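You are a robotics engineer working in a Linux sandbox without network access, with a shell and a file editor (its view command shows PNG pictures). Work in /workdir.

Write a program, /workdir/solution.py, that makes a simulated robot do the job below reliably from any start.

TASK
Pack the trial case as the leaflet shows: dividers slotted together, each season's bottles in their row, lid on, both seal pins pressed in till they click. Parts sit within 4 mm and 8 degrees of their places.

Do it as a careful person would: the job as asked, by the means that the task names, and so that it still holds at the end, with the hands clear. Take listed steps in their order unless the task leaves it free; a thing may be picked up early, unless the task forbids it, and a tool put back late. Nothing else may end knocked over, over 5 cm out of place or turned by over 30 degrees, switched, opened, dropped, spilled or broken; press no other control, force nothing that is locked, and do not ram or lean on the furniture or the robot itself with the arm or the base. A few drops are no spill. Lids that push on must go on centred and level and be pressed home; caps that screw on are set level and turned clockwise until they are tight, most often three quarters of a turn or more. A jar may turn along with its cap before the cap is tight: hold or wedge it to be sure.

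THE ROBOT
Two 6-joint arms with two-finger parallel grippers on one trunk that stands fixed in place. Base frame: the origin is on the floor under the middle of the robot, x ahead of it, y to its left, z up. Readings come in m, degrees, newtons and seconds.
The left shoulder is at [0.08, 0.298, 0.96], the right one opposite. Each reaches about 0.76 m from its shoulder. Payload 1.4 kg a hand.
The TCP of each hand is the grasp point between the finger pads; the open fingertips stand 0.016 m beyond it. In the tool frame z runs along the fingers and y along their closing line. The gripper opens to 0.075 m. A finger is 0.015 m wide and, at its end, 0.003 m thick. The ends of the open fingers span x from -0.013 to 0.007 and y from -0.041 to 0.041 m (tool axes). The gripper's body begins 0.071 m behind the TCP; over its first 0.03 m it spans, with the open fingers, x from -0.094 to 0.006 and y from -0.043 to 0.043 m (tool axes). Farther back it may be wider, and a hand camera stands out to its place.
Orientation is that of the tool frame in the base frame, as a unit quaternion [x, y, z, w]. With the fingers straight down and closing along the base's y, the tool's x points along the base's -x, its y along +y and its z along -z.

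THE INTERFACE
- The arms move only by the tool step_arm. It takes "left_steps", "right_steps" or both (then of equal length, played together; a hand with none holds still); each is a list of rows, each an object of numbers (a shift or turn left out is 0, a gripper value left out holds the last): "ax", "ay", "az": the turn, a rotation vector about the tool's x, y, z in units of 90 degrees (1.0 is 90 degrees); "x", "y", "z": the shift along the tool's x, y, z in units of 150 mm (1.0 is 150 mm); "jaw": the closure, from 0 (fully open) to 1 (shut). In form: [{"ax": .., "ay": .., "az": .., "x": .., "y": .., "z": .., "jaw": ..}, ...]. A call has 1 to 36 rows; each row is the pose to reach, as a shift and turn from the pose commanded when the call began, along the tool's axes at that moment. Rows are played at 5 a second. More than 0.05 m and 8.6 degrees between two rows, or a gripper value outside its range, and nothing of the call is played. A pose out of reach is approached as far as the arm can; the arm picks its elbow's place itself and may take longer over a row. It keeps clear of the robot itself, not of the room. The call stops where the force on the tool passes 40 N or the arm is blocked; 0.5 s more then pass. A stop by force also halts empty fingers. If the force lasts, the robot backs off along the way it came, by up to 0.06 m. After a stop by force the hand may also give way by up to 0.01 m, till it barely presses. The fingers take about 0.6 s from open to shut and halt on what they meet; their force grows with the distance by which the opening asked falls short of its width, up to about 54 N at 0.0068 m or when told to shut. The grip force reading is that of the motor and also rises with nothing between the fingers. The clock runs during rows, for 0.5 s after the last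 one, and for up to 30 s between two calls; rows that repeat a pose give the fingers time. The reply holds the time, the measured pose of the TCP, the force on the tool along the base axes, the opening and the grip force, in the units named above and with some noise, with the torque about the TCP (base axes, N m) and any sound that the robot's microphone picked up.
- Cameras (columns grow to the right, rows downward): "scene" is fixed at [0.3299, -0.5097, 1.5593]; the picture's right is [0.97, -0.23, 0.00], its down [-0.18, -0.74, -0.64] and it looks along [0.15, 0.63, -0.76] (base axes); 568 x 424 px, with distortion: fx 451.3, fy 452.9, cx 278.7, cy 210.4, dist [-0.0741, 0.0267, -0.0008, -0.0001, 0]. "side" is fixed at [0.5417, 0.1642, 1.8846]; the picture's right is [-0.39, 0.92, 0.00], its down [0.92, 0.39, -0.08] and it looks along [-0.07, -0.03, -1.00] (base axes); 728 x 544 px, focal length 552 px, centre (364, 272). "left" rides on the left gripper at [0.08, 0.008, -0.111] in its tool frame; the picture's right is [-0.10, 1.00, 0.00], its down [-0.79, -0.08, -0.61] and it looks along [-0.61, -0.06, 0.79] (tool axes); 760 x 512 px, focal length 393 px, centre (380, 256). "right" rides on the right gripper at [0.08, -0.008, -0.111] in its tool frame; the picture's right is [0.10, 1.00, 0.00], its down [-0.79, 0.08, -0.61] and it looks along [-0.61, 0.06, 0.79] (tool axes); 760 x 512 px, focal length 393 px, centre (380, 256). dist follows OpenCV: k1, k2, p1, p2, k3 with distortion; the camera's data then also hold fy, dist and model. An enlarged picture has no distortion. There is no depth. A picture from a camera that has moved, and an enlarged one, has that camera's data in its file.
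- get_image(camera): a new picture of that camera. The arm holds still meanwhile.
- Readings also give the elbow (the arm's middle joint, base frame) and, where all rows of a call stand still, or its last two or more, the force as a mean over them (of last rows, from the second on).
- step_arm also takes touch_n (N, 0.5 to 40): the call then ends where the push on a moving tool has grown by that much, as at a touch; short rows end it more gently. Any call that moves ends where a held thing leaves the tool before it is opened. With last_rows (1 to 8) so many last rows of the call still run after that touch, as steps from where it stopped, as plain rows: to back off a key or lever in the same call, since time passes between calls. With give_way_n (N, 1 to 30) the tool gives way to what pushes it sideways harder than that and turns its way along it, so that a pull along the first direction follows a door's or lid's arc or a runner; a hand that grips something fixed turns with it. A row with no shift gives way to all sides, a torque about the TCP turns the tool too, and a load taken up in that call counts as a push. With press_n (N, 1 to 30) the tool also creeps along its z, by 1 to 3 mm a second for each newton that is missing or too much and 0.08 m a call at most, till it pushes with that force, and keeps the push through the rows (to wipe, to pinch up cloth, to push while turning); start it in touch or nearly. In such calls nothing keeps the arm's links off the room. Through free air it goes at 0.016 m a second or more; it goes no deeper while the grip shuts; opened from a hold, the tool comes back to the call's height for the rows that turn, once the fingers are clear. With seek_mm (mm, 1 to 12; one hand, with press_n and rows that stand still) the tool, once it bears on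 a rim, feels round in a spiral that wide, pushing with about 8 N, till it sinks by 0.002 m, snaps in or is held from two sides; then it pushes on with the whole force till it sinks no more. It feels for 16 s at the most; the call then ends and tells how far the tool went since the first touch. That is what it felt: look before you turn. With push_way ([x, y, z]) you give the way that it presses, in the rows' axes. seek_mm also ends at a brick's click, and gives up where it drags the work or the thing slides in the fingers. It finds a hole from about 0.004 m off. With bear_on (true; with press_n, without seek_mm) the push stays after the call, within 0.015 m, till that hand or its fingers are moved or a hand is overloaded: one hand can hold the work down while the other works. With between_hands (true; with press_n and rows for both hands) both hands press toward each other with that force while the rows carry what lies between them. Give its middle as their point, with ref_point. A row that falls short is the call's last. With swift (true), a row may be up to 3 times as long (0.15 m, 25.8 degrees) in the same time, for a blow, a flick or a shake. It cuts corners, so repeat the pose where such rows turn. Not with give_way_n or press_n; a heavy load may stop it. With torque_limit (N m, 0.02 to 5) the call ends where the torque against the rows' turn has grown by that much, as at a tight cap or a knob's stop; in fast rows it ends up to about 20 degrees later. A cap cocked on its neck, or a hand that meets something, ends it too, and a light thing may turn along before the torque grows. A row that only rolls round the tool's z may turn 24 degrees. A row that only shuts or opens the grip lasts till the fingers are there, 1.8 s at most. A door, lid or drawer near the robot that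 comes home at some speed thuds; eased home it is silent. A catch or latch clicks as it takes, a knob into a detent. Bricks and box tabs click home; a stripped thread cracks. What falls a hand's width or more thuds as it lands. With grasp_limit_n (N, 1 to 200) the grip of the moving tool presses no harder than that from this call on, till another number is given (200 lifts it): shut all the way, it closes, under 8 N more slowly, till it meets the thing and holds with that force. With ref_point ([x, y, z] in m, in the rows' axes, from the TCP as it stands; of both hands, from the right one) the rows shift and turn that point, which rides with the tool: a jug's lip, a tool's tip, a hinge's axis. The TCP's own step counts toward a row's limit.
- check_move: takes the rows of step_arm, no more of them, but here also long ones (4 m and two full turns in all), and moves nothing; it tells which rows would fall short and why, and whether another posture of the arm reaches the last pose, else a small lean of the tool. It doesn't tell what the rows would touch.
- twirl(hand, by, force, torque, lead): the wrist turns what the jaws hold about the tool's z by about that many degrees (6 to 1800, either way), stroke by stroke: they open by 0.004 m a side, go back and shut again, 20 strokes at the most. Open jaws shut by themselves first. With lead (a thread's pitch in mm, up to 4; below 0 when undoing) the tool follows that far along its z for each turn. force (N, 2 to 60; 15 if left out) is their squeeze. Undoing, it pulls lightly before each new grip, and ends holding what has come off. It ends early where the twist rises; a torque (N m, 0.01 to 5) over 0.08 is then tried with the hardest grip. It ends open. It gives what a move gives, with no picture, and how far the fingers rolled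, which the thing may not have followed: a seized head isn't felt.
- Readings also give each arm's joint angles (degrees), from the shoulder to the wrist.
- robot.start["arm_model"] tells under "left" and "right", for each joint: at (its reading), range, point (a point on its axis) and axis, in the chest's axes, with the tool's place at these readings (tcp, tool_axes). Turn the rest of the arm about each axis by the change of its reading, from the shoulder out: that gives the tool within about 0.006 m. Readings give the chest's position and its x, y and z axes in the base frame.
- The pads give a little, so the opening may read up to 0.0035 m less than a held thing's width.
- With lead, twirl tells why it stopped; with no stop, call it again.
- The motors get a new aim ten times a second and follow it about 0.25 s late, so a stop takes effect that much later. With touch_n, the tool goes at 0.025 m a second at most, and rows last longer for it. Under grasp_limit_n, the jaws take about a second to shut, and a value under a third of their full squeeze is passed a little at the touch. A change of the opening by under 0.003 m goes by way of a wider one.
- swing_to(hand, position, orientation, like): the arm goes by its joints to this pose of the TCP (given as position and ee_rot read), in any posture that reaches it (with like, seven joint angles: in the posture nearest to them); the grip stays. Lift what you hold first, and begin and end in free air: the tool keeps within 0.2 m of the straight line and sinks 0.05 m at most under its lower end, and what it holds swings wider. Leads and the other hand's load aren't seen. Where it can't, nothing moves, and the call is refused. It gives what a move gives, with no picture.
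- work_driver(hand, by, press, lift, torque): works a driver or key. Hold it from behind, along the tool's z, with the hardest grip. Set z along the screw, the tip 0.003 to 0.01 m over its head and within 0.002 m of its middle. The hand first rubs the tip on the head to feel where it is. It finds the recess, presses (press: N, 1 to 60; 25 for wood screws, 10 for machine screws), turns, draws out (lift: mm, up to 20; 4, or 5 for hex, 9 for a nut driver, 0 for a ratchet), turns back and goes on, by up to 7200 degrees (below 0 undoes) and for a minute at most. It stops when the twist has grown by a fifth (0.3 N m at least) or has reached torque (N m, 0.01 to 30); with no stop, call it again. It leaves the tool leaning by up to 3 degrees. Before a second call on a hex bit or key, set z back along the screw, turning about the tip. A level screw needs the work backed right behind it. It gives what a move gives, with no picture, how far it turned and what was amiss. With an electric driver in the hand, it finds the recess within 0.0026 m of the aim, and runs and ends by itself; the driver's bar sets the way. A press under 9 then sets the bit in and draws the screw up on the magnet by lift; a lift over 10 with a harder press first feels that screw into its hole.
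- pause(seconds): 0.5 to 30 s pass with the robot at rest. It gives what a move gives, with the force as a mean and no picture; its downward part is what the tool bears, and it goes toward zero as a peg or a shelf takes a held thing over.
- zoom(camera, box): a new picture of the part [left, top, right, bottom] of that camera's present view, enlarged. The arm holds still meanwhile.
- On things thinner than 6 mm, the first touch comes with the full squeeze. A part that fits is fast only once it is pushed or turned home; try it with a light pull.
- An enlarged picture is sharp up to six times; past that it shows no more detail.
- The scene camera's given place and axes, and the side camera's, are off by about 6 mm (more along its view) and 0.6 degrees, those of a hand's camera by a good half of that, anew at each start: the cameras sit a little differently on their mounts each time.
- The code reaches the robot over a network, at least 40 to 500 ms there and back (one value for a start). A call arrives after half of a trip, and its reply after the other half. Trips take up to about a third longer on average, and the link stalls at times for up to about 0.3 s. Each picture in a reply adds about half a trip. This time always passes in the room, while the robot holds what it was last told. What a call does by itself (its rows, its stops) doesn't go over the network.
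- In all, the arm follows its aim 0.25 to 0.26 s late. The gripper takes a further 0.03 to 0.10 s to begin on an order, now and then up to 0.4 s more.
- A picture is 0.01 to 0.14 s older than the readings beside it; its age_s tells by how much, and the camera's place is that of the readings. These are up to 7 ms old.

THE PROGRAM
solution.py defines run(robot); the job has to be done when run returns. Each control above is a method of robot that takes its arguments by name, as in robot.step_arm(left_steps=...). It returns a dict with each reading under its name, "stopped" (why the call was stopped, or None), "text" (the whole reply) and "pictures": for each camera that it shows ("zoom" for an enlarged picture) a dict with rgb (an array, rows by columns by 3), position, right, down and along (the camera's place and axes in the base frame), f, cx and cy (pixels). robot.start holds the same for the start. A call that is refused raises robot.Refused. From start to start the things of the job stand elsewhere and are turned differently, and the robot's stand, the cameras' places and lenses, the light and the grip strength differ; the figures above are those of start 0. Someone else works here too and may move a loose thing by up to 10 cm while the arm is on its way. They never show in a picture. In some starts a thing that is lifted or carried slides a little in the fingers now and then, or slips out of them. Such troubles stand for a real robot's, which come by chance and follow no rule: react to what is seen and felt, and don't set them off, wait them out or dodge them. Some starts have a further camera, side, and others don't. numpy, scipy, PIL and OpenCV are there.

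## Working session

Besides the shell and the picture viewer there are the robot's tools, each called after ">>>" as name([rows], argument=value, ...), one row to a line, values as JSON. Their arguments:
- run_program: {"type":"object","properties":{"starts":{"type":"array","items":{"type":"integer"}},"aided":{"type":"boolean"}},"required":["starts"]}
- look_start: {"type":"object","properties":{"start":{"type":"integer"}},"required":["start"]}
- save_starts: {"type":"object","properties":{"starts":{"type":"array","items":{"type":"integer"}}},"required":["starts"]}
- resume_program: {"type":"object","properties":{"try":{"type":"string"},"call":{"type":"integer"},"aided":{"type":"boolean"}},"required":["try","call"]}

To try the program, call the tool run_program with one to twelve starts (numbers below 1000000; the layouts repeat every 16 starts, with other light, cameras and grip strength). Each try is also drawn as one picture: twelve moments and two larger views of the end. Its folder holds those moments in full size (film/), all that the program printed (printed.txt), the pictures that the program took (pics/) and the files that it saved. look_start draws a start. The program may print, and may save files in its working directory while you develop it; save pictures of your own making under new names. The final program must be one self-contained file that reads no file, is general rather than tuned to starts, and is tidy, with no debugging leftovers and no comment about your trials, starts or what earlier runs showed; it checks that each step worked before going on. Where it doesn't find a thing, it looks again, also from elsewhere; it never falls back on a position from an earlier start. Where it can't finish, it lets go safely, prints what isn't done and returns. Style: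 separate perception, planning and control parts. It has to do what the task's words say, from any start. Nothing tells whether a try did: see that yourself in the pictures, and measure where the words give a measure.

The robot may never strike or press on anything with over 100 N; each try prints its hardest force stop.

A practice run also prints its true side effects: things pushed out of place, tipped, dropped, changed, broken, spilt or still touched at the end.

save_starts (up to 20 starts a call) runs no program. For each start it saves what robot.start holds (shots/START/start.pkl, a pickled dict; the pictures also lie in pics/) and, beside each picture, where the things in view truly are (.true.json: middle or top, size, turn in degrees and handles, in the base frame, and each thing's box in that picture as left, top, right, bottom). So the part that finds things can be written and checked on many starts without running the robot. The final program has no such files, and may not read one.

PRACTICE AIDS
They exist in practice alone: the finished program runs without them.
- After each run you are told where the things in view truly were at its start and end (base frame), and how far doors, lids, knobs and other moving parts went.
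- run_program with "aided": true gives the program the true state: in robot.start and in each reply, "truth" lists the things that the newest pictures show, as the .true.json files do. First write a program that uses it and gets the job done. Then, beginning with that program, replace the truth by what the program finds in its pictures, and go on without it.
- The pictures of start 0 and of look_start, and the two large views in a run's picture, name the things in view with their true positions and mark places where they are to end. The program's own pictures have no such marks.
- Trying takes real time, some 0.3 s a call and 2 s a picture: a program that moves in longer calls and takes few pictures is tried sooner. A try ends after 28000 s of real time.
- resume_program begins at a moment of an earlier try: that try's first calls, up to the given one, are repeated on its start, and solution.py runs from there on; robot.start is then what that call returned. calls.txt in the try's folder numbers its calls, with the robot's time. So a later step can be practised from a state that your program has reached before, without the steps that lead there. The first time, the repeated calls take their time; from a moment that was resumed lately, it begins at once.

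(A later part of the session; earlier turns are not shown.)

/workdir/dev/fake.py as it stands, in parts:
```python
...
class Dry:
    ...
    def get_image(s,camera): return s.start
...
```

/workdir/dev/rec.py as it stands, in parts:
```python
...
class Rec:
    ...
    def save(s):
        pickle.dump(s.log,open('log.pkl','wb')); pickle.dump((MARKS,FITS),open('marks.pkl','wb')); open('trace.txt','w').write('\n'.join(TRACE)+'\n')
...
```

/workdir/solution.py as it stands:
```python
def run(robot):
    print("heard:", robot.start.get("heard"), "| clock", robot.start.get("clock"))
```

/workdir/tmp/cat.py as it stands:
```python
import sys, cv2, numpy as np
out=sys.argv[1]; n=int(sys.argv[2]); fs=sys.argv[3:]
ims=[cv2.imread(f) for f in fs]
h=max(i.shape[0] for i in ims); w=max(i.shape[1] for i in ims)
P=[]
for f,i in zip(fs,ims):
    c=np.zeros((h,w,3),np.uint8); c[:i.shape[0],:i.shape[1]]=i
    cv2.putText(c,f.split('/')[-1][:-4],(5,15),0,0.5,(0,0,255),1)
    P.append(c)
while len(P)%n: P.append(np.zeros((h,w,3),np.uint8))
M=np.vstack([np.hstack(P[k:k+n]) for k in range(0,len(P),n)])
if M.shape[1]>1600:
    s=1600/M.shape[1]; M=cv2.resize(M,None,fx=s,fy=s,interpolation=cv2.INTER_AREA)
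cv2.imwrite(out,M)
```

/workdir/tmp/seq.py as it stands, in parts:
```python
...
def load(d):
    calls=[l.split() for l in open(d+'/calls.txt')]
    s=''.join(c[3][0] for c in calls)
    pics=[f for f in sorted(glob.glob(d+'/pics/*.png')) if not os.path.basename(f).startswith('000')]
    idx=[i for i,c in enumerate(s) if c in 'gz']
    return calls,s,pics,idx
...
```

>>> resume_program(try="036_start208", call=572)

```text
start 208: the program ran to its end; ended at 1046 s after 0 calls; force stops 0; side effects: trial seal0 is still touched; picture: runs/040_start208/film.png
truly, at the start (base frame, m): long divider middle [0.493, 0.49, 0.774], turned -90.0 degrees; long divider middle [0.529, 0.49, 0.774], turned -90.0 degrees; short divider middle [0.385, 0.49, 0.774], turned -90.0 degrees; short divider middle [0.421, 0.49, 0.774], turned -90.0 degrees; short divider middle [0.457, 0.49, 0.774], turned -90.0 degrees; spring feed bottle middle [0.698, 0.147, 0.789], turned 110.0 degrees; spring feed bottle middle [0.347, -0.034, 0.789], turned 94.0 degrees; spring feed bottle middle [0.413, 0.107, 0.789], turned -147.0 degrees; summer feed bottle middle [0.6, -0.257, 0.789], turned 162.0 degrees; summer feed bottle middle [0.51, -0.019, 0.789], turned -108.0 degrees; summer feed bottle middle [0.333, -0.167, 0.789], turned -94.0 degrees; autumn feed bottle middle [0.464, -0.163, 0.789], turned -9.0 degrees; autumn feed bottle middle [0.409, 0.002, 0.789], turned 98.0 degrees; autumn feed bottle middle [0.628, 0.011, 0.789], turned -15.0 degrees; winter feed bottle middle [0.576, -0.141, 0.789], turned -46.0 degrees; winter feed bottle middle [0.337, 0.099, 0.789], turned -119.0 degrees
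truly, at the end (base frame, m): long divider middle [0.554, 0.2, 0.772], turned 90.0 degrees; long divider middle [0.508, 0.2, 0.772], turned 90.0 degrees; short divider middle [0.532, 0.155, 0.772], turned -180.0 degrees; short divider middle [0.532, 0.201, 0.772], turned -180.0 degrees; short divider middle [0.532, 0.246, 0.772], turned 180.0 degrees; spring feed bottle middle [0.578, 0.268, 0.793], turned 125.0 degrees; spring feed bottle middle [0.486, 0.268, 0.793], turned 139.0 degrees; spring feed bottle middle [0.533, 0.269, 0.793], turned -117.0 degrees; summer feed bottle middle [0.485, 0.225, 0.793], turned -138.0 degrees; summer feed bottle middle [0.533, 0.224, 0.793], turned -32.0 degrees; summer feed bottle middle [0.578, 0.222, 0.793], turned -34.0 degrees; autumn feed bottle middle [0.532, 0.178, 0.793], turned 81.0 degrees; autumn feed bottle middle [0.578, 0.176, 0.793], turned 128.0 degrees; autumn feed bottle middle [0.486, 0.179, 0.793], turned 1.0 degrees; winter feed bottle middle [0.485, 0.133, 0.793], turned -15.0 degrees; winter feed bottle middle [0.578, 0.13, 0.793], turned -89.0 degrees
heard: snap | clock 1046.4
```

>>> resume_program(try="036_start210", call=541)

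```text
start 210: the program ran to its end; ended at 1080 s after 0 calls; force stops 0; side effects: trial seal1 is still touched; picture: runs/041_start210/film.png
truly, at the start (base frame, m): long divider middle [0.443, 0.44, 0.774], turned -90.0 degrees; long divider middle [0.479, 0.44, 0.774], turned -90.0 degrees; short divider middle [0.335, 0.44, 0.774], turned -90.0 degrees; short divider middle [0.371, 0.44, 0.774], turned -90.0 degrees; short divider middle [0.407, 0.44, 0.774], turned -90.0 degrees; spring feed bottle middle [0.572, -0.158, 0.789], turned 140.0 degrees; spring feed bottle middle [0.48, -0.069, 0.789], turned -33.0 degrees; spring feed bottle middle [0.503, -0.242, 0.789], turned -35.0 degrees; summer feed bottle middle [0.348, -0.21, 0.789], turned 43.0 degrees; summer feed bottle middle [0.403, -0.061, 0.789], turned -158.0 degrees; summer feed bottle middle [0.498, -0.384, 0.789], turned -126.0 degrees; autumn feed bottle middle [0.603, 0.017, 0.789], turned -63.0 degrees; autumn feed bottle middle [0.588, -0.08, 0.789], turned -100.0 degrees; autumn feed bottle middle [0.32, 0.031, 0.789], turned 177.0 degrees; winter feed bottle middle [0.439, -0.142, 0.789], turned 10.0 degrees; winter feed bottle middle [0.617, -0.236, 0.789], turned 149.0 degrees
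truly, at the end (base frame, m): long divider middle [0.504, 0.15, 0.772], turned 90.0 degrees; long divider middle [0.458, 0.151, 0.772], turned 90.0 degrees; short divider middle [0.481, 0.105, 0.772], turned 180.0 degrees; short divider middle [0.481, 0.151, 0.772], turned 180.0 degrees; short divider middle [0.481, 0.197, 0.772], turned 180.0 degrees; spring feed bottle middle [0.482, 0.221, 0.793], turned 170.0 degrees; spring feed bottle middle [0.528, 0.219, 0.793], turned 12.0 degrees; spring feed bottle middle [0.436, 0.221, 0.793], turned -5.0 degrees; summer feed bottle middle [0.483, 0.173, 0.793], turned 147.0 degrees; summer feed bottle middle [0.528, 0.172, 0.793], turned -173.0 degrees; summer feed bottle middle [0.435, 0.175, 0.793], turned -51.0 degrees; autumn feed bottle middle [0.436, 0.129, 0.793], turned -48.0 degrees; autumn feed bottle middle [0.483, 0.129, 0.793], turned -100.0 degrees; autumn feed bottle middle [0.528, 0.126, 0.793], turned 161.0 degrees; winter feed bottle middle [0.528, 0.082, 0.793], turned 55.0 degrees; winter feed bottle middle [0.436, 0.083, 0.793], turned -167.0 degrees
heard: snap | clock 1079.5
```

>>> resume_program(try="036_start211", call=565)

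```text
start 211: the program ran to its end; ended at 1102 s after 0 calls; force stops 0; side effects: trial seal0 is still touched; picture: runs/042_start211/film.png
truly, at the start (base frame, m): long divider middle [0.443, 0.44, 0.774], turned -90.0 degrees; long divider middle [0.479, 0.44, 0.774], turned -90.0 degrees; short divider middle [0.335, 0.44, 0.774], turned -90.0 degrees; short divider middle [0.371, 0.44, 0.774], turned -90.0 degrees; short divider middle [0.407, 0.44, 0.774], turned -90.0 degrees; spring feed bottle middle [0.6, -0.199, 0.789], turned 170.0 degrees; spring feed bottle middle [0.393, -0.183, 0.789], turned -64.0 degrees; spring feed bottle middle [0.49, -0.177, 0.789], turned 179.0 degrees; summer feed bottle middle [0.281, -0.255, 0.789], turned -155.0 degrees; summer feed bottle middle [0.356, -0.27, 0.789], turned 87.0 degrees; summer feed bottle middle [0.378, -0.053, 0.789], turned -120.0 degrees; autumn feed bottle middle [0.291, 0.109, 0.789], turned 160.0 degrees; autumn feed bottle middle [0.468, -0.065, 0.789], turned -53.0 degrees; autumn feed bottle middle [0.618, 0.158, 0.789], turned -170.0 degrees; winter feed bottle middle [0.301, 0.026, 0.789], turned 89.0 degrees; winter feed bottle middle [0.603, -0.003, 0.789], turned -150.0 degrees
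truly, at the end (base frame, m): long divider middle [0.504, 0.15, 0.772], turned 90.0 degrees; long divider middle [0.457, 0.15, 0.772], turned 90.0 degrees; short divider middle [0.48, 0.104, 0.772], turned 180.0 degrees; short divider middle [0.48, 0.15, 0.772], turned 180.0 degrees; short divider middle [0.48, 0.196, 0.772], turned 180.0 degrees; spring feed bottle middle [0.435, 0.22, 0.793], turned -145.0 degrees; spring feed bottle middle [0.528, 0.218, 0.793], turned -19.0 degrees; spring feed bottle middle [0.481, 0.218, 0.793], turned -166.0 degrees; summer feed bottle middle [0.482, 0.172, 0.793], turned -35.0 degrees; summer feed bottle middle [0.435, 0.175, 0.793], turned 102.0 degrees; summer feed bottle middle [0.526, 0.172, 0.793], turned -134.0 degrees; autumn feed bottle middle [0.526, 0.127, 0.793], turned 146.0 degrees; autumn feed bottle middle [0.482, 0.128, 0.793], turned 37.0 degrees; autumn feed bottle middle [0.436, 0.127, 0.793], turned -110.0 degrees; winter feed bottle middle [0.527, 0.081, 0.793], turned 89.0 degrees; winter feed bottle middle [0.436, 0.083, 0.793], turned -134.0 degrees
heard: snap | clock 1102.2
```

>>> resume_program(try="036_start212", call=536)

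```text
start 212: the program ran to its end; ended at 960 s after 0 calls; force stops 0; side effects: trial seal1 is still touched; picture: runs/043_start212/film.png
truly, at the start (base frame, m): long divider middle [0.393, 0.44, 0.774], turned -90.0 degrees; long divider middle [0.429, 0.44, 0.774], turned -90.0 degrees; short divider middle [0.285, 0.44, 0.774], turned -90.0 degrees; short divider middle [0.321, 0.44, 0.774], turned -90.0 degrees; short divider middle [0.357, 0.44, 0.774], turned -90.0 degrees; spring feed bottle middle [0.501, -0.064, 0.789], turned -108.0 degrees; spring feed bottle middle [0.282, -0.165, 0.789], turned 119.0 degrees; spring feed bottle middle [0.453, -0.186, 0.789], turned -89.0 degrees; summer feed bottle middle [0.574, -0.051, 0.789], turned -27.0 degrees; summer feed bottle middle [0.269, -0.356, 0.789], turned -157.0 degrees; summer feed bottle middle [0.386, -0.136, 0.789], turned -166.0 degrees; autumn feed bottle middle [0.373, -0.216, 0.789], turned -167.0 degrees; autumn feed bottle middle [0.455, -0.28, 0.789], turned 156.0 degrees; autumn feed bottle middle [0.288, -0.06, 0.789], turned 118.0 degrees; winter feed bottle middle [0.549, 0.062, 0.789], turned 34.0 degrees; winter feed bottle middle [0.628, -0.199, 0.789], turned 102.0 degrees
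truly, at the end (base frame, m): long divider middle [0.454, 0.15, 0.772], turned 90.0 degrees; long divider middle [0.408, 0.15, 0.772], turned 90.0 degrees; short divider middle [0.43, 0.104, 0.772], turned 180.0 degrees; short divider middle [0.43, 0.15, 0.772], turned 180.0 degrees; short divider middle [0.43, 0.196, 0.772], turned 180.0 degrees; spring feed bottle middle [0.432, 0.218, 0.793], turned -78.0 degrees; spring feed bottle middle [0.477, 0.219, 0.793], turned 164.0 degrees; spring feed bottle middle [0.386, 0.219, 0.793], turned -60.0 degrees; summer feed bottle middle [0.432, 0.173, 0.793], turned -12.0 degrees; summer feed bottle middle [0.386, 0.175, 0.793], turned -37.0 degrees; summer feed bottle middle [0.477, 0.173, 0.793], turned 164.0 degrees; autumn feed bottle middle [0.386, 0.128, 0.793], turned -138.0 degrees; autumn feed bottle middle [0.432, 0.128, 0.793], turned -159.0 degrees; autumn feed bottle middle [0.476, 0.126, 0.793], turned 117.0 degrees; winter feed bottle middle [0.385, 0.08, 0.793], turned 3.0 degrees; winter feed bottle middle [0.432, 0.082, 0.793], turned 131.0 degrees
heard: snap | clock 960.2
```

>>> resume_program(try="036_start213", call=599)

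```text
start 213: the program ran to its end; ended at 1093 s after 0 calls; force stops 0; side effects: trial seal0 is still touched; picture: runs/044_start213/film.png
truly, at the start (base frame, m): long divider middle [0.493, 0.44, 0.774], turned -90.0 degrees; long divider middle [0.529, 0.44, 0.774], turned -90.0 degrees; short divider middle [0.385, 0.44, 0.774], turned -90.0 degrees; short divider middle [0.421, 0.44, 0.774], turned -90.0 degrees; short divider middle [0.457, 0.44, 0.774], turned -90.0 degrees; spring feed bottle middle [0.639, -0.039, 0.789], turned 86.0 degrees; spring feed bottle middle [0.395, -0.044, 0.789], turned 79.0 degrees; spring feed bottle middle [0.396, 0.029, 0.789], turned -174.0 degrees; summer feed bottle middle [0.521, -0.023, 0.789], turned 87.0 degrees; summer feed bottle middle [0.384, 0.307, 0.789], turned -132.0 degrees; summer feed bottle middle [0.55, -0.099, 0.789], turned -25.0 degrees; autumn feed bottle middle [0.403, -0.285, 0.789], turned -25.0 degrees; autumn feed bottle middle [0.445, -0.124, 0.789], turned -53.0 degrees; autumn feed bottle middle [0.558, -0.192, 0.789], turned -122.0 degrees; winter feed bottle middle [0.701, 0.112, 0.789], turned 56.0 degrees; winter feed bottle middle [0.454, -0.363, 0.789], turned 6.0 degrees
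truly, at the end (base frame, m): long divider middle [0.554, 0.15, 0.772], turned 90.0 degrees; long divider middle [0.508, 0.15, 0.772], turned 90.0 degrees; short divider middle [0.531, 0.104, 0.772], turned 180.0 degrees; short divider middle [0.531, 0.15, 0.772], turned -180.0 degrees; short divider middle [0.531, 0.195, 0.772], turned 180.0 degrees; spring feed bottle middle [0.486, 0.22, 0.793], turned 115.0 degrees; spring feed bottle middle [0.533, 0.218, 0.793], turned 122.0 degrees; spring feed bottle middle [0.578, 0.218, 0.793], turned -145.0 degrees; summer feed bottle middle [0.533, 0.171, 0.793], turned 162.0 degrees; summer feed bottle middle [0.578, 0.171, 0.793], turned -132.0 degrees; summer feed bottle middle [0.487, 0.174, 0.793], turned -10.0 degrees; autumn feed bottle middle [0.487, 0.128, 0.793], turned 19.0 degrees; autumn feed bottle middle [0.578, 0.125, 0.793], turned -10.0 degrees; autumn feed bottle middle [0.532, 0.128, 0.793], turned -78.0 degrees; winter feed bottle middle [0.578, 0.079, 0.793], turned 69.0 degrees; winter feed bottle middle [0.533, 0.082, 0.793], turned 66.0 degrees
heard: snap | clock 1093.2
```

>>> resume_program(try="036_start214", call=601)

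```text
start 214: the program ran to its end; ended at 1038 s after 0 calls; force stops 0; side effects: trial seal0 is still touched; picture: runs/045_start214/film.png
truly, at the start (base frame, m): long divider middle [0.493, 0.39, 0.774], turned -90.0 degrees; long divider middle [0.529, 0.39, 0.774], turned -90.0 degrees; short divider middle [0.385, 0.39, 0.774], turned -90.0 degrees; short divider middle [0.421, 0.39, 0.774], turned -90.0 degrees; short divider middle [0.457, 0.39, 0.774], turned -90.0 degrees; spring feed bottle middle [0.678, -0.373, 0.789], turned -10.0 degrees; spring feed bottle middle [0.437, -0.169, 0.789], turned -113.0 degrees; spring feed bottle middle [0.409, 0.27, 0.789], turned 164.0 degrees; summer feed bottle middle [0.488, -0.255, 0.789], turned 6.0 degrees; summer feed bottle middle [0.667, -0.162, 0.789], turned -23.0 degrees; summer feed bottle middle [0.416, -0.247, 0.789], turned 43.0 degrees; autumn feed bottle middle [0.593, -0.082, 0.789], turned -78.0 degrees; autumn feed bottle middle [0.426, -0.316, 0.789], turned -95.0 degrees; autumn feed bottle middle [0.366, -0.025, 0.789], turned -83.0 degrees; winter feed bottle middle [0.55, -0.177, 0.789], turned 51.0 degrees; winter feed bottle middle [0.358, -0.134, 0.789], turned -70.0 degrees
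truly, at the end (base frame, m): long divider middle [0.554, 0.1, 0.772], turned 90.0 degrees; long divider middle [0.508, 0.1, 0.772], turned 90.0 degrees; short divider middle [0.531, 0.055, 0.772], turned 180.0 degrees; short divider middle [0.531, 0.1, 0.772], turned -180.0 degrees; short divider middle [0.531, 0.147, 0.772], turned -180.0 degrees; spring feed bottle middle [0.486, 0.17, 0.793], turned 35.0 degrees; spring feed bottle middle [0.532, 0.168, 0.793], turned -68.0 degrees; spring feed bottle middle [0.578, 0.168, 0.793], turned 149.0 degrees; summer feed bottle middle [0.578, 0.123, 0.793], turned 51.0 degrees; summer feed bottle middle [0.487, 0.124, 0.793], turned 7.0 degrees; summer feed bottle middle [0.531, 0.124, 0.793], turned 73.0 degrees; autumn feed bottle middle [0.486, 0.078, 0.793], turned -63.0 degrees; autumn feed bottle middle [0.531, 0.077, 0.793], turned -50.0 degrees; autumn feed bottle middle [0.578, 0.076, 0.793], turned -38.0 degrees; winter feed bottle middle [0.579, 0.033, 0.793], turned 81.0 degrees; winter feed bottle middle [0.486, 0.033, 0.793], turned -55.0 degrees
heard: snap | clock 1038.3
```

>>> resume_program(try="036_start215", call=601)

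```text
start 215: the program ran to its end; ended at 1164 s after 0 calls; force stops 0; side effects: trial seal1 is still touched; picture: runs/046_start215/film.png
truly, at the start (base frame, m): long divider middle [0.393, 0.54, 0.774], turned -90.0 degrees; long divider middle [0.429, 0.54, 0.774], turned -90.0 degrees; short divider middle [0.285, 0.54, 0.774], turned -90.0 degrees; short divider middle [0.321, 0.54, 0.774], turned -90.0 degrees; short divider middle [0.357, 0.54, 0.774], turned -90.0 degrees; spring feed bottle middle [0.267, 0.14, 0.789], turned -21.0 degrees; spring feed bottle middle [0.572, 0.058, 0.789], turned 44.0 degrees; spring feed bottle middle [0.56, -0.027, 0.789], turned -130.0 degrees; summer feed bottle middle [0.326, -0.156, 0.789], turned 72.0 degrees; summer feed bottle middle [0.3, 0.028, 0.789], turned -1.0 degrees; summer feed bottle middle [0.389, 0.033, 0.789], turned 93.0 degrees; autumn feed bottle middle [0.267, -0.066, 0.789], turned 127.0 degrees; autumn feed bottle middle [0.4, -0.16, 0.789], turned 101.0 degrees; autumn feed bottle middle [0.557, -0.151, 0.789], turned 161.0 degrees; winter feed bottle middle [0.568, 0.204, 0.789], turned 76.0 degrees; winter feed bottle middle [0.488, 0.064, 0.789], turned -106.0 degrees
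truly, at the end (base frame, m): long divider middle [0.453, 0.25, 0.772], turned 90.0 degrees; long divider middle [0.408, 0.25, 0.772], turned 90.0 degrees; short divider middle [0.43, 0.204, 0.772], turned -180.0 degrees; short divider middle [0.43, 0.25, 0.772], turned 180.0 degrees; short divider middle [0.43, 0.296, 0.772], turned 180.0 degrees; spring feed bottle middle [0.477, 0.318, 0.793], turned 40.0 degrees; spring feed bottle middle [0.432, 0.319, 0.793], turned 74.0 degrees; spring feed bottle middle [0.386, 0.319, 0.793], turned -96.0 degrees; summer feed bottle middle [0.386, 0.272, 0.793], turned 176.0 degrees; summer feed bottle middle [0.478, 0.272, 0.793], turned -16.0 degrees; summer feed bottle middle [0.429, 0.273, 0.793], turned 167.0 degrees; autumn feed bottle middle [0.476, 0.226, 0.793], turned 128.0 degrees; autumn feed bottle middle [0.432, 0.226, 0.793], turned -160.0 degrees; autumn feed bottle middle [0.386, 0.228, 0.793], turned -168.0 degrees; winter feed bottle middle [0.431, 0.18, 0.793], turned 136.0 degrees; winter feed bottle middle [0.476, 0.181, 0.793], turned -150.0 degrees
heard: snap | clock 1163.7
```

>>> resume_program(try="036_start215", call=653)

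```text
start 215: the program ran to its end; ended at 1248 s after 0 calls; force stops 0; side effects: trial seal0 is still touched; picture: runs/047_start215/film.png
truly, at the start (base frame, m): long divider middle [0.393, 0.54, 0.774], turned -90.0 degrees; long divider middle [0.429, 0.54, 0.774], turned -90.0 degrees; short divider middle [0.285, 0.54, 0.774], turned -90.0 degrees; short divider middle [0.321, 0.54, 0.774], turned -90.0 degrees; short divider middle [0.357, 0.54, 0.774], turned -90.0 degrees; spring feed bottle middle [0.267, 0.14, 0.789], turned -21.0 degrees; spring feed bottle middle [0.572, 0.058, 0.789], turned 44.0 degrees; spring feed bottle middle [0.56, -0.027, 0.789], turned -130.0 degrees; summer feed bottle middle [0.326, -0.156, 0.789], turned 72.0 degrees; summer feed bottle middle [0.3, 0.028, 0.789], turned -1.0 degrees; summer feed bottle middle [0.389, 0.033, 0.789], turned 93.0 degrees; autumn feed bottle middle [0.267, -0.066, 0.789], turned 127.0 degrees; autumn feed bottle middle [0.4, -0.16, 0.789], turned 101.0 degrees; autumn feed bottle middle [0.557, -0.151, 0.789], turned 161.0 degrees; winter feed bottle middle [0.568, 0.204, 0.789], turned 76.0 degrees; winter feed bottle middle [0.488, 0.064, 0.789], turned -106.0 degrees
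truly, at the end (base frame, m): long divider middle [0.453, 0.25, 0.772], turned 90.0 degrees; long divider middle [0.407, 0.25, 0.772], turned 90.0 degrees; short divider middle [0.43, 0.204, 0.772], turned -180.0 degrees; short divider middle [0.43, 0.25, 0.772], turned 180.0 degrees; short divider middle [0.43, 0.296, 0.772], turned 180.0 degrees; spring feed bottle middle [0.477, 0.318, 0.793], turned 40.0 degrees; spring feed bottle middle [0.432, 0.319, 0.793], turned 74.0 degrees; spring feed bottle middle [0.386, 0.319, 0.793], turned -96.0 degrees; summer feed bottle middle [0.386, 0.272, 0.793], turned 176.0 degrees; summer feed bottle middle [0.477, 0.272, 0.793], turned -16.0 degrees; summer feed bottle middle [0.429, 0.273, 0.793], turned 167.0 degrees; autumn feed bottle middle [0.476, 0.226, 0.793], turned 128.0 degrees; autumn feed bottle middle [0.432, 0.226, 0.793], turned -160.0 degrees; autumn feed bottle middle [0.386, 0.228, 0.793], turned -168.0 degrees; winter feed bottle middle [0.431, 0.18, 0.793], turned 136.0 degrees; winter feed bottle middle [0.476, 0.18, 0.793], turned -150.0 degrees
heard: None | clock 1248.2
```

```bash
cd /workdir && cp solution.py tmp/stub.py && cp bak/solution_final.py solution.py && md5sum solution.py && sed -n 607,659p runs/036_start215/calls.txt | awk '{printf "%s:%s:%s  ", $1, $2, substr($4,1,1)}'; echo; ls runs/036_start215/pics/*.png | tail -22 | xargs -n1 basename | tr '\n' ' '; sed -n 379,387p solution.py; sed -n 1551,1603p solution.py; export OMP_NUM_THREADS=1; python3 tmp/cat.py tmp/p215.png 3 $(ls runs/036_start215/pics/*_zoom.png | tail -9)
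```

```text
26f40551fe031c641ece62d55092e612  solution.py
607:1176.5:s  608:1182.4:s  609:1182.6:g  610:1182.8:z  611:1184.7:s  612:1186.4:s  613:1187.7:s  614:1189.4:s  615:1194.9:s  616:1199.7:s  617:1199.8:g  618:1200.1:g  619:1200.4:z  620:1200.7:z  621:1202.3:s  622:1204.2:s  623:1206.8:s  624:1209.5:s  625:1212.2:s  626:1213.3:s  627:1214.4:s  628:1215.5:s  629:1216.6:s  630:1217.7:s  631:1218.8:s  632:1219.9:s  633:1220.0:g  634:1220.3:g  635:1220.5:z  636:1220.8:z  637:1222.4:s  638:1223.5:s  639:1225.4:s  640:1225.5:g  641:1225.8:g  642:1226.1:z  643:1226.4:z  644:1233.1:s  645:1239.6:s  646:1239.8:g  647:1240.1:z  648:1241.9:s  649:1243.7:s  650:1245.0:s  651:1246.1:s  652:1247.2:s  653:1248.2:s  654:1249.5:s  655:1250.8:s  656:1252.6:s  657:1252.8:g  658:1253.0:z  659:1259.1:s  
645_left.png 646_zoom.png 657_left.png 658_zoom.png 661_left.png 662_zoom.png 670_left.png 671_right.png 672_zoom.png 673_zoom.png 686_left.png 687_right.png 688_zoom.png 689_zoom.png 693_left.png 694_right.png 695_zoom.png 696_zoom.png 699_left.png 700_zoom.png 710_left.png 711_zoom.png     def rests_at(self, goal):
        """Whether it sits at the goal frame, as nearly as the cameras can tell."""
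        upright = self.frame[:3, 2] @ goal[:3, 2]
        if self.kind is PIN:
            miss = self.frame[:3, 3] - goal[:3, 3]
            return norm(miss[:2]) < 4.5 * MM and miss[2] < 5 * MM and upright > np.cos(20 * DEG)
        return norm((self.middle - Part(self.kind, goal).middle) * [1, 1, 1.2]) < 5 * MM and upright > np.cos(8 * DEG)


    def settle(self, tool):
        """Brings the hand onto the frame by small corrections, unless it meets something. Tells if it got there."""
        for _ in range(5):
            if self.miss(tool) > 1.3 * MM and self.push < 7:
                self.head_for(tool, 6 * MM)
        return self.miss(tool) < 5.5 * MM

    def hover(self, tool, tolerance=1.3 * MM):
        """Brings the hand onto the frame in free air. Rocking the joints, less and less, cancels their friction."""
        self.head_for(tool)
        command = self.bearing(self.aim(tool), 0)
        for _ in range(3):
            if self.miss(tool) > tolerance:
                self.play(self.linkage.within_reach(self.linkage.tools(self.linkage.joints(command) + self.ROCKING)))
                command = self.linkage.within_reach(nudged(command, twist_to(self.reading, self.aim(tool))))

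    def rise(self, height):
        self.follow(between(self.tool, shifted(self.tool, height * EZ), 10 * MM))

    def relax(self):
        """Takes the strain out of the arm where it is."""
        self.play(between(self.command, self.bearing(self.reading, self.weight), 15 * MM))

    def lower(self, tool, force, stage):
        """Goes down past the frame in stages, till something bears the hand. Gives the height that is left."""
        for _ in range(14):
            left = self.tool[2, 3] - tool[2, 3]
            self.head_for(pose(tool[:3, 3] + max(left - stage, -4 * MM) * EZ, self.tool[:3, :3]), 5 * MM)
            left = self.tool[2, 3] - tool[2, 3]
            if left < -MM or self.push > min(force, 1.8 + 0.8 * max(left, 0) / MM):
                break
        return left

    def insert(self, tool, asides, force):
        """Lowers the load into its seat, and tells if it went in.

        Where it catches at the mouth, it is tried a little aside; where it binds deeper in, it is left to find its way.
        """
        mouth = self.load.kind.mouth
        for aside in asides:
            seat = shifted(tool, aside)
            self.hover(shifted(seat, (mouth + 5 * MM) * EZ))
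            for _ in range(3):
                height = self.lower(seat, force, min(14 * MM, 0.4 * mouth))
                if height < 4.5 * MM:
                    return True
                if height > 0.65 * mouth:
                    break
                self.relax()
                seat = shifted(self.tool, (tool - self.tool)[2, 3] * EZ)
            self.rise(max(mouth - height, 0) + 4 * MM)
        return False
```

View /workdir/tmp/p215.png

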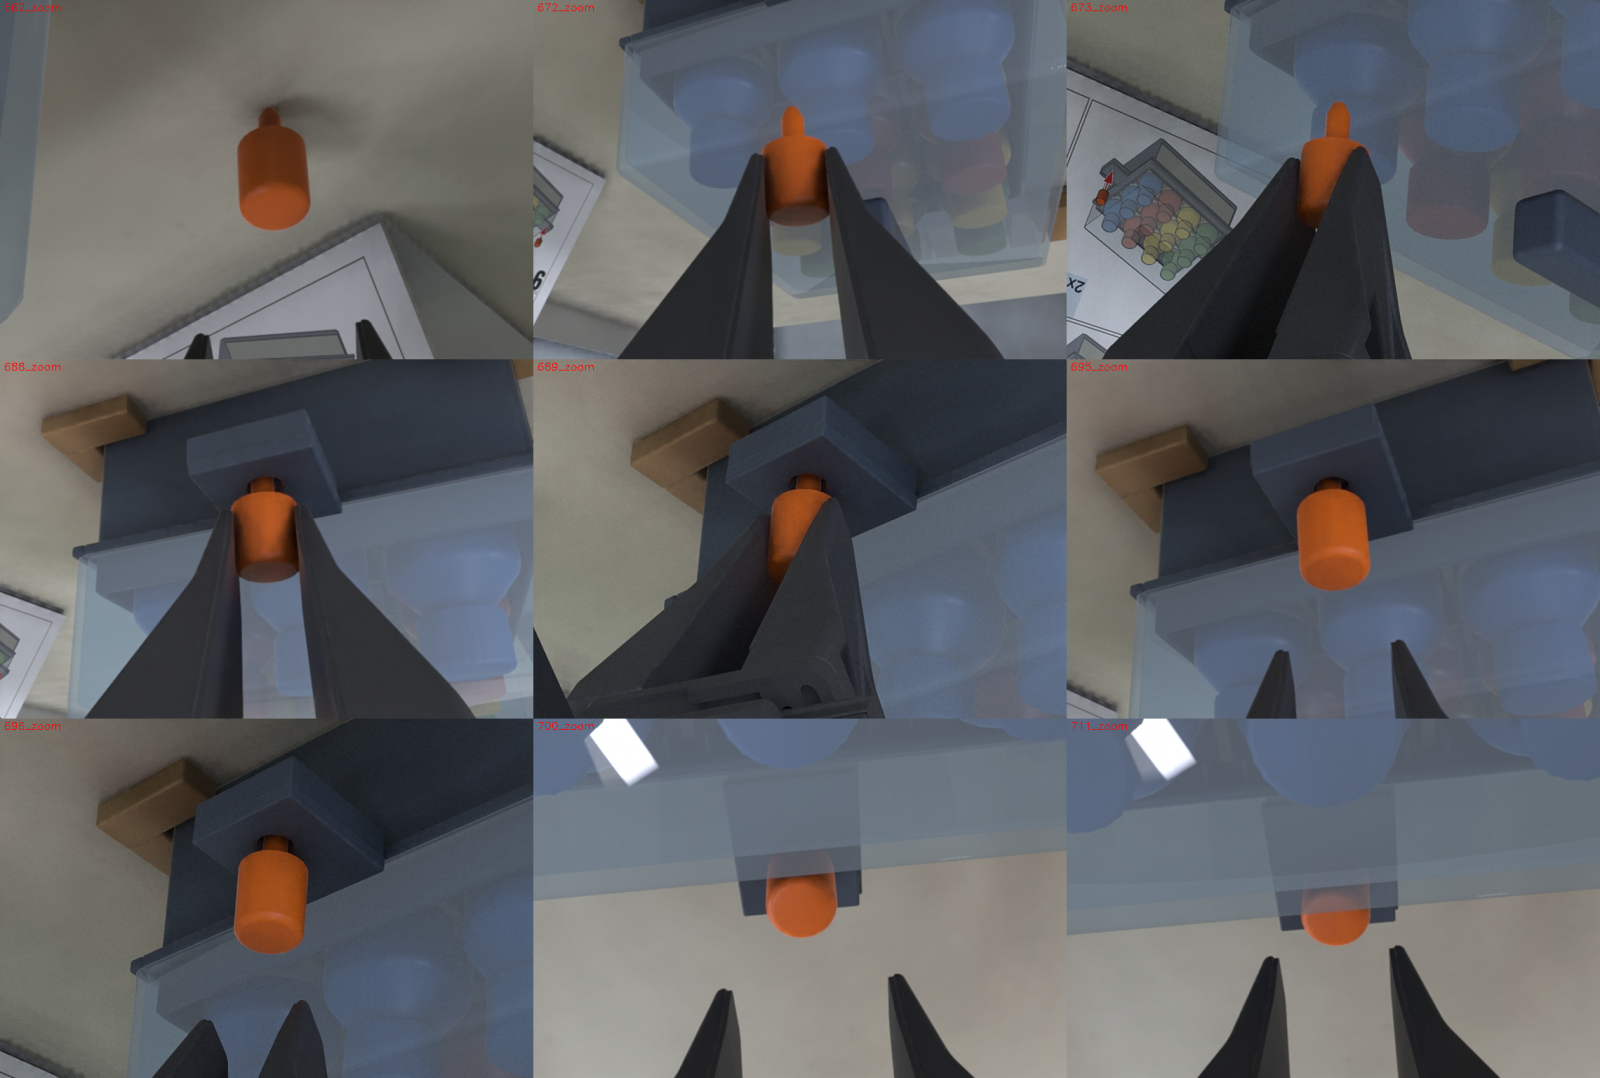

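```bash
cd /workdir && python3 - <<'E'
import json
j=json.load(open('runs/036_start215/pics/694_right.json'))
open('solution.py','w').write(f'''
import numpy as np
from scipy.spatial.transform import Rotation as R
J = {j!r}
def cam(p):
    T = np.eye(4); T[:3,:3] = R.from_matrix(np.array([p["right"], p["down"], p["along"]]).T).as_matrix(); T[:3,3] = p["position"]; return T
def zoom(robot, name, p, point, half):
    q = np.linalg.inv(cam(p)) @ np.r_[point, 1]
    u, v = p["cx"] + p["f"]*q[0]/q[2], p["cy"] + p["f"]*q[1]/q[2]
    robot.zoom(camera=name, box=[int(u-half), int(v-0.7*half), int(u+half), int(v+0.7*half)])
def run(robot):
    pin = [0.43, 0.25-0.1225, 0.815]
    zoom(robot, "scene", robot.get_image(camera="scene")["pictures"]["scene"], pin, 45)
    r = robot.get_image(camera="right")
    s = robot.pause(seconds=0.5)
    T = np.eye(4); T[:3,:3] = R.from_quat(s["right_ee_rot"]).as_matrix(); T[:3,3] = s["right_position"]
    G = cam(J) @ np.linalg.inv(cam(r["pictures"]["right"])) @ T
    robot.swing_to(hand="right", position=G[:3,3].tolist(), orientation=R.from_matrix(G[:3,:3]).as_quat().tolist())
    zoom(robot, "right", robot.get_image(camera="right")["pictures"]["right"], pin, 110)
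''')
E
```

```text
(no output)
```

>>> resume_program(try="036_start215", call=659)

```text
start 215: the program ran to its end; ended at 1264 s after 7 calls; force stops 0; side effects: none; picture: runs/048_start215/film.png
truly, at the start (base frame, m): long divider middle [0.393, 0.54, 0.774], turned -90.0 degrees; long divider middle [0.429, 0.54, 0.774], turned -90.0 degrees; short divider middle [0.285, 0.54, 0.774], turned -90.0 degrees; short divider middle [0.321, 0.54, 0.774], turned -90.0 degrees; short divider middle [0.357, 0.54, 0.774], turned -90.0 degrees; spring feed bottle middle [0.267, 0.14, 0.789], turned -21.0 degrees; spring feed bottle middle [0.572, 0.058, 0.789], turned 44.0 degrees; spring feed bottle middle [0.56, -0.027, 0.789], turned -130.0 degrees; summer feed bottle middle [0.326, -0.156, 0.789], turned 72.0 degrees; summer feed bottle middle [0.3, 0.028, 0.789], turned -1.0 degrees; summer feed bottle middle [0.389, 0.033, 0.789], turned 93.0 degrees; autumn feed bottle middle [0.267, -0.066, 0.789], turned 127.0 degrees; autumn feed bottle middle [0.4, -0.16, 0.789], turned 101.0 degrees; autumn feed bottle middle [0.557, -0.151, 0.789], turned 161.0 degrees; winter feed bottle middle [0.568, 0.204, 0.789], turned 76.0 degrees; winter feed bottle middle [0.488, 0.064, 0.789], turned -106.0 degrees
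truly, at the end (base frame, m): long divider middle [0.453, 0.25, 0.772], turned 90.0 degrees; long divider middle [0.407, 0.25, 0.772], turned 90.0 degrees; short divider middle [0.43, 0.204, 0.772], turned -180.0 degrees; short divider middle [0.43, 0.25, 0.772], turned 180.0 degrees; short divider middle [0.43, 0.296, 0.772], turned 180.0 degrees; spring feed bottle middle [0.477, 0.318, 0.793], turned 40.0 degrees; spring feed bottle middle [0.432, 0.319, 0.793], turned 74.0 degrees; spring feed bottle middle [0.386, 0.319, 0.793], turned -96.0 degrees; summer feed bottle middle [0.386, 0.272, 0.793], turned 176.0 degrees; summer feed bottle middle [0.477, 0.272, 0.793], turned -16.0 degrees; summer feed bottle middle [0.429, 0.273, 0.793], turned 167.0 degrees; autumn feed bottle middle [0.476, 0.226, 0.793], turned 128.0 degrees; autumn feed bottle middle [0.432, 0.226, 0.793], turned -160.0 degrees; autumn feed bottle middle [0.386, 0.228, 0.793], turned -168.0 degrees; winter feed bottle middle [0.431, 0.18, 0.793], turned 136.0 degrees; winter feed bottle middle [0.476, 0.18, 0.793], turned -150.0 degrees
```

```bash
cd /workdir && cp solution.py tmp/stub2.py && cp bak/solution_final.py solution.py && d=$(ls -d runs/* | tail -1) && echo $d && ls $d/pics | tail -8 && python3 tmp/cat.py tmp/p215b.png 3 runs/036_start215/pics/696_zoom.png $(ls $d/pics/*_zoom.png | tail -2 | tac)
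```

```text
runs/048_start215
719_zoom.json
719_zoom.png
720_right.json
720_right.png
723_right.json
723_right.png
724_zoom.json
724_zoom.png
```

View /workdir/tmp/p215b.png

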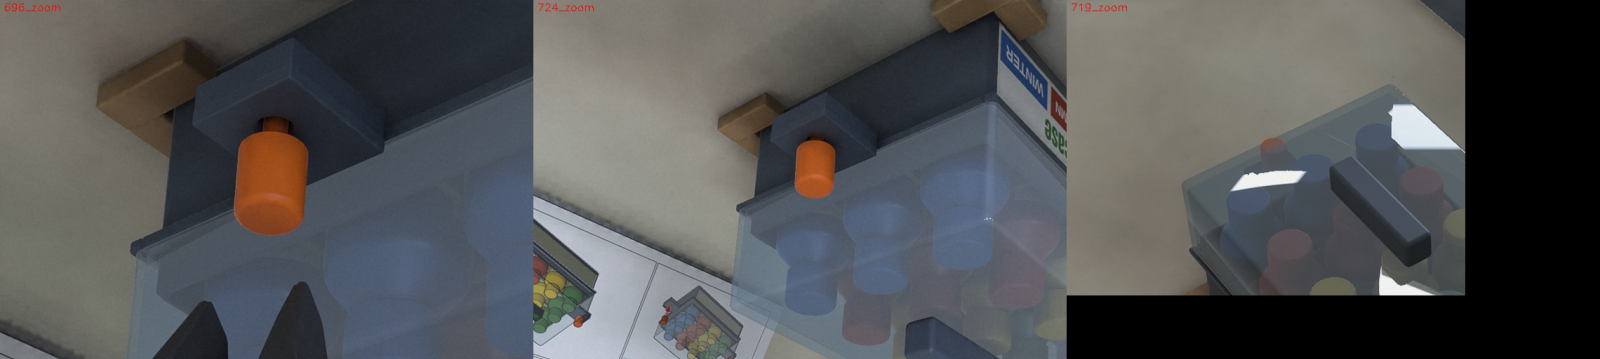

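```bash
cd /workdir && export OMP_NUM_THREADS=1 && ls runs/048_start215/pics | wc -l; ls runs/048_start215/pics/*.png | tail -12 | xargs -n1 basename | tr '\n' ' '; echo; for d in 046_start215 047_start215; do ls runs/$d/pics/*.png | tail -5 | xargs -n1 basename | tr '\n' ' '; echo; done; tail -12 runs/048_start215/calls.txt; python3 - <<'E'
import cv2,glob,os,numpy as np,json
for d in ('046_start215','047_start215','048_start215'):
  for f in sorted(glob.glob(f'runs/{d}/pics/*.png'))[-30:]:
    g=f.replace(d,'036_start215')
    if os.path.exists(g):
        a,b=cv2.imread(f).astype(float),cv2.imread(g).astype(float)
        print(d,os.path.basename(f), round(np.abs(a-b).mean(),3), json.load(open(f[:-3]+'json'))['position'], json.load(open(g[:-3]+'json'))['position'])
a=cv2.imread('runs/048_start215/pics/724_zoom.png')[120:320,290:520]
b=cv2.imread('runs/036_start215/pics/696_zoom.png')[40:380,200:590]
c=cv2.imread('runs/035_start206/pics/794_zoom.png')[40:380,200:590]
cv2.imwrite('tmp/p215c.png',np.hstack([cv2.resize(x,(520,452),interpolation=cv2.INTER_CUBIC) for x in (b,a,c)]))
E
```

```text
10
718_scene.png 719_zoom.png 720_right.png 723_right.png 724_zoom.png 


655 1250.8 s step_arm
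656 1252.6 s step_arm
657 1252.8 s get_image
658 1253.0 s zoom
659 1259.1 s step_arm
660 1259.3 s get_image
661 1259.5 s zoom
662 1259.8 s get_image
663 1261.0 s pause
664 1263.2 s swing_to
665 1263.3 s get_image
666 1263.6 s zoomls: cannot access 'runs/046_start215/pics/*.png': No such file or directory
basename: missing operand
Try 'basename --help' for more information.
ls: cannot access 'runs/047_start215/pics/*.png': No such file or directory
basename: missing operand
Try 'basename --help' for more information.
```

View /workdir/tmp/p215c.png

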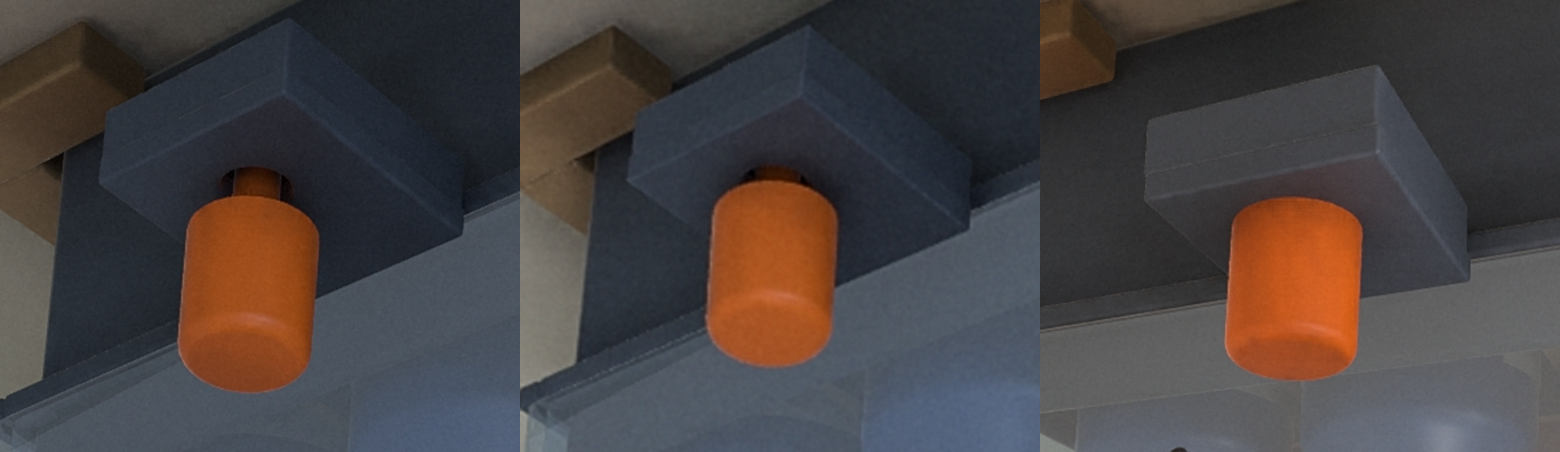

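```bash
cd /workdir && cat > solution.py <<'E'
from PIL import Image
def run(robot):
    s = robot.start
    print({k: s.get(k) for k in ("clock", "heard", "left_position", "left_ee_rot", "left_wrist_force", "left_width")})
    for name, p in (s.get("pictures") or {}).items():
        print(name, p["position"], p["along"])
        Image.fromarray(p["rgb"]).save(f"replayed_{name}.png")
E
cp solution.py tmp/stub3.py; cat runs/036_start215/pics/711_zoom.json
```

```text
{"position": [0.4462, 0.2233, 0.9621], "right": [0.9909, -0.1223, -0.0565], "down": [-0.0528, -0.7387, 0.6719], "along": [-0.1239, -0.6628, -0.7385], "f": 990.4, "cx": 366.1, "cy": 464.1, "age_s": 0.027}
```

>>> resume_program(try="036_start215", call=658)

```text
start 215: the program ran to its end; ended at 1253 s after 0 calls; force stops 0; side effects: none; picture: runs/049_start215/film.png
truly, at the start (base frame, m): long divider middle [0.393, 0.54, 0.774], turned -90.0 degrees; long divider middle [0.429, 0.54, 0.774], turned -90.0 degrees; short divider middle [0.285, 0.54, 0.774], turned -90.0 degrees; short divider middle [0.321, 0.54, 0.774], turned -90.0 degrees; short divider middle [0.357, 0.54, 0.774], turned -90.0 degrees; spring feed bottle middle [0.267, 0.14, 0.789], turned -21.0 degrees; spring feed bottle middle [0.572, 0.058, 0.789], turned 44.0 degrees; spring feed bottle middle [0.56, -0.027, 0.789], turned -130.0 degrees; summer feed bottle middle [0.326, -0.156, 0.789], turned 72.0 degrees; summer feed bottle middle [0.3, 0.028, 0.789], turned -1.0 degrees; summer feed bottle middle [0.389, 0.033, 0.789], turned 93.0 degrees; autumn feed bottle middle [0.267, -0.066, 0.789], turned 127.0 degrees; autumn feed bottle middle [0.4, -0.16, 0.789], turned 101.0 degrees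; autumn feed bottle middle [0.557, -0.151, 0.789], turned 161.0 degrees; winter feed bottle middle [0.568, 0.204, 0.789], turned 76.0 degrees; winter feed bottle middle [0.488, 0.064, 0.789], turned -106.0 degrees
truly, at the end (base frame, m): long divider middle [0.453, 0.25, 0.772], turned 90.0 degrees; long divider middle [0.407, 0.25, 0.772], turned 90.0 degrees; short divider middle [0.43, 0.204, 0.772], turned -180.0 degrees; short divider middle [0.43, 0.25, 0.772], turned 180.0 degrees; short divider middle [0.43, 0.296, 0.772], turned 180.0 degrees; spring feed bottle middle [0.477, 0.318, 0.793], turned 40.0 degrees; spring feed bottle middle [0.432, 0.319, 0.793], turned 74.0 degrees; spring feed bottle middle [0.386, 0.319, 0.793], turned -96.0 degrees; summer feed bottle middle [0.386, 0.272, 0.793], turned 176.0 degrees; summer feed bottle middle [0.477, 0.272, 0.793], turned -16.0 degrees; summer feed bottle middle [0.429, 0.273, 0.793], turned 167.0 degrees; autumn feed bottle middle [0.476, 0.226, 0.793], turned 128.0 degrees; autumn feed bottle middle [0.432, 0.226, 0.793], turned -160.0 degrees; autumn feed bottle middle [0.386, 0.228, 0.793], turned -168.0 degrees; winter feed bottle middle [0.431, 0.18, 0.793], turned 136.0 degrees; winter feed bottle middle [0.476, 0.18, 0.793], turned -150.0 degrees
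{'clock': 1253.0, 'heard': None, 'left_position': [0.4308, 0.1359, 0.8579], 'left_ee_rot': [0.716, 0.697, -0.049, 0.003], 'left_wrist_force': [1.3, -0.2, 0.0], 'left_width': 0.0228}
zoom [0.4472 0.2236 0.9613] [-0.1258 -0.6643 -0.7368]
```

>>> resume_program(try="036_start215", call=653)

```text
start 215: the program ran to its end; ended at 1248 s after 0 calls; force stops 0; side effects: trial seal0 is still touched; picture: runs/050_start215/film.png
truly, at the start (base frame, m): long divider middle [0.393, 0.54, 0.774], turned -90.0 degrees; long divider middle [0.429, 0.54, 0.774], turned -90.0 degrees; short divider middle [0.285, 0.54, 0.774], turned -90.0 degrees; short divider middle [0.321, 0.54, 0.774], turned -90.0 degrees; short divider middle [0.357, 0.54, 0.774], turned -90.0 degrees; spring feed bottle middle [0.267, 0.14, 0.789], turned -21.0 degrees; spring feed bottle middle [0.572, 0.058, 0.789], turned 44.0 degrees; spring feed bottle middle [0.56, -0.027, 0.789], turned -130.0 degrees; summer feed bottle middle [0.326, -0.156, 0.789], turned 72.0 degrees; summer feed bottle middle [0.3, 0.028, 0.789], turned -1.0 degrees; summer feed bottle middle [0.389, 0.033, 0.789], turned 93.0 degrees; autumn feed bottle middle [0.267, -0.066, 0.789], turned 127.0 degrees; autumn feed bottle middle [0.4, -0.16, 0.789], turned 101.0 degrees; autumn feed bottle middle [0.557, -0.151, 0.789], turned 161.0 degrees; winter feed bottle middle [0.568, 0.204, 0.789], turned 76.0 degrees; winter feed bottle middle [0.488, 0.064, 0.789], turned -106.0 degrees
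truly, at the end (base frame, m): long divider middle [0.453, 0.25, 0.772], turned 90.0 degrees; long divider middle [0.407, 0.25, 0.772], turned 90.0 degrees; short divider middle [0.43, 0.204, 0.772], turned -180.0 degrees; short divider middle [0.43, 0.25, 0.772], turned 180.0 degrees; short divider middle [0.43, 0.296, 0.772], turned 180.0 degrees; spring feed bottle middle [0.477, 0.318, 0.793], turned 40.0 degrees; spring feed bottle middle [0.432, 0.319, 0.793], turned 74.0 degrees; spring feed bottle middle [0.386, 0.319, 0.793], turned -96.0 degrees; summer feed bottle middle [0.386, 0.272, 0.793], turned 176.0 degrees; summer feed bottle middle [0.477, 0.272, 0.793], turned -16.0 degrees; summer feed bottle middle [0.429, 0.273, 0.793], turned 167.0 degrees; autumn feed bottle middle [0.476, 0.226, 0.793], turned 128.0 degrees; autumn feed bottle middle [0.432, 0.226, 0.793], turned -160.0 degrees; autumn feed bottle middle [0.386, 0.228, 0.793], turned -168.0 degrees; winter feed bottle middle [0.431, 0.18, 0.793], turned 136.0 degrees; winter feed bottle middle [0.476, 0.18, 0.793], turned -150.0 degrees
{'clock': 1248.2, 'heard': None, 'left_position': [0.4298, 0.1367, 0.8236], 'left_ee_rot': [0.713, 0.699, -0.048, 0.006], 'left_wrist_force': [-1.3, 0.6, 9.7], 'left_width': 0.0156}
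```

>>> resume_program(try="036_start215", call=650)

```text
start 215: the program ran to its end; ended at 1245 s after 0 calls; force stops 0; side effects: trial seal0 is still touched; picture: runs/051_start215/film.png
truly, at the start (base frame, m): long divider middle [0.393, 0.54, 0.774], turned -90.0 degrees; long divider middle [0.429, 0.54, 0.774], turned -90.0 degrees; short divider middle [0.285, 0.54, 0.774], turned -90.0 degrees; short divider middle [0.321, 0.54, 0.774], turned -90.0 degrees; short divider middle [0.357, 0.54, 0.774], turned -90.0 degrees; spring feed bottle middle [0.267, 0.14, 0.789], turned -21.0 degrees; spring feed bottle middle [0.572, 0.058, 0.789], turned 44.0 degrees; spring feed bottle middle [0.56, -0.027, 0.789], turned -130.0 degrees; summer feed bottle middle [0.326, -0.156, 0.789], turned 72.0 degrees; summer feed bottle middle [0.3, 0.028, 0.789], turned -1.0 degrees; summer feed bottle middle [0.389, 0.033, 0.789], turned 93.0 degrees; autumn feed bottle middle [0.267, -0.066, 0.789], turned 127.0 degrees; autumn feed bottle middle [0.4, -0.16, 0.789], turned 101.0 degrees; autumn feed bottle middle [0.557, -0.151, 0.789], turned 161.0 degrees; winter feed bottle middle [0.568, 0.204, 0.789], turned 76.0 degrees; winter feed bottle middle [0.488, 0.064, 0.789], turned -106.0 degrees
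truly, at the end (base frame, m): long divider middle [0.453, 0.249, 0.772], turned 90.0 degrees; long divider middle [0.407, 0.25, 0.772], turned 90.0 degrees; short divider middle [0.43, 0.204, 0.772], turned 180.0 degrees; short divider middle [0.43, 0.25, 0.772], turned 180.0 degrees; short divider middle [0.43, 0.295, 0.772], turned 180.0 degrees; spring feed bottle middle [0.477, 0.318, 0.793], turned 40.0 degrees; spring feed bottle middle [0.432, 0.319, 0.793], turned 74.0 degrees; spring feed bottle middle [0.386, 0.319, 0.793], turned -96.0 degrees; summer feed bottle middle [0.386, 0.272, 0.793], turned 176.0 degrees; summer feed bottle middle [0.477, 0.272, 0.793], turned -16.0 degrees; summer feed bottle middle [0.429, 0.273, 0.793], turned 167.0 degrees; autumn feed bottle middle [0.476, 0.226, 0.793], turned 128.0 degrees; autumn feed bottle middle [0.432, 0.226, 0.793], turned -160.0 degrees; autumn feed bottle middle [0.386, 0.228, 0.793], turned -168.0 degrees; winter feed bottle middle [0.431, 0.18, 0.793], turned 136.0 degrees; winter feed bottle middle [0.476, 0.18, 0.793], turned -150.0 degrees
{'clock': 1245.0, 'heard': None, 'left_position': [0.4298, 0.1368, 0.8266], 'left_ee_rot': [0.714, 0.699, -0.047, 0.006], 'left_wrist_force': [-1.5, 0.7, 0.4], 'left_width': 0.0156}
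```

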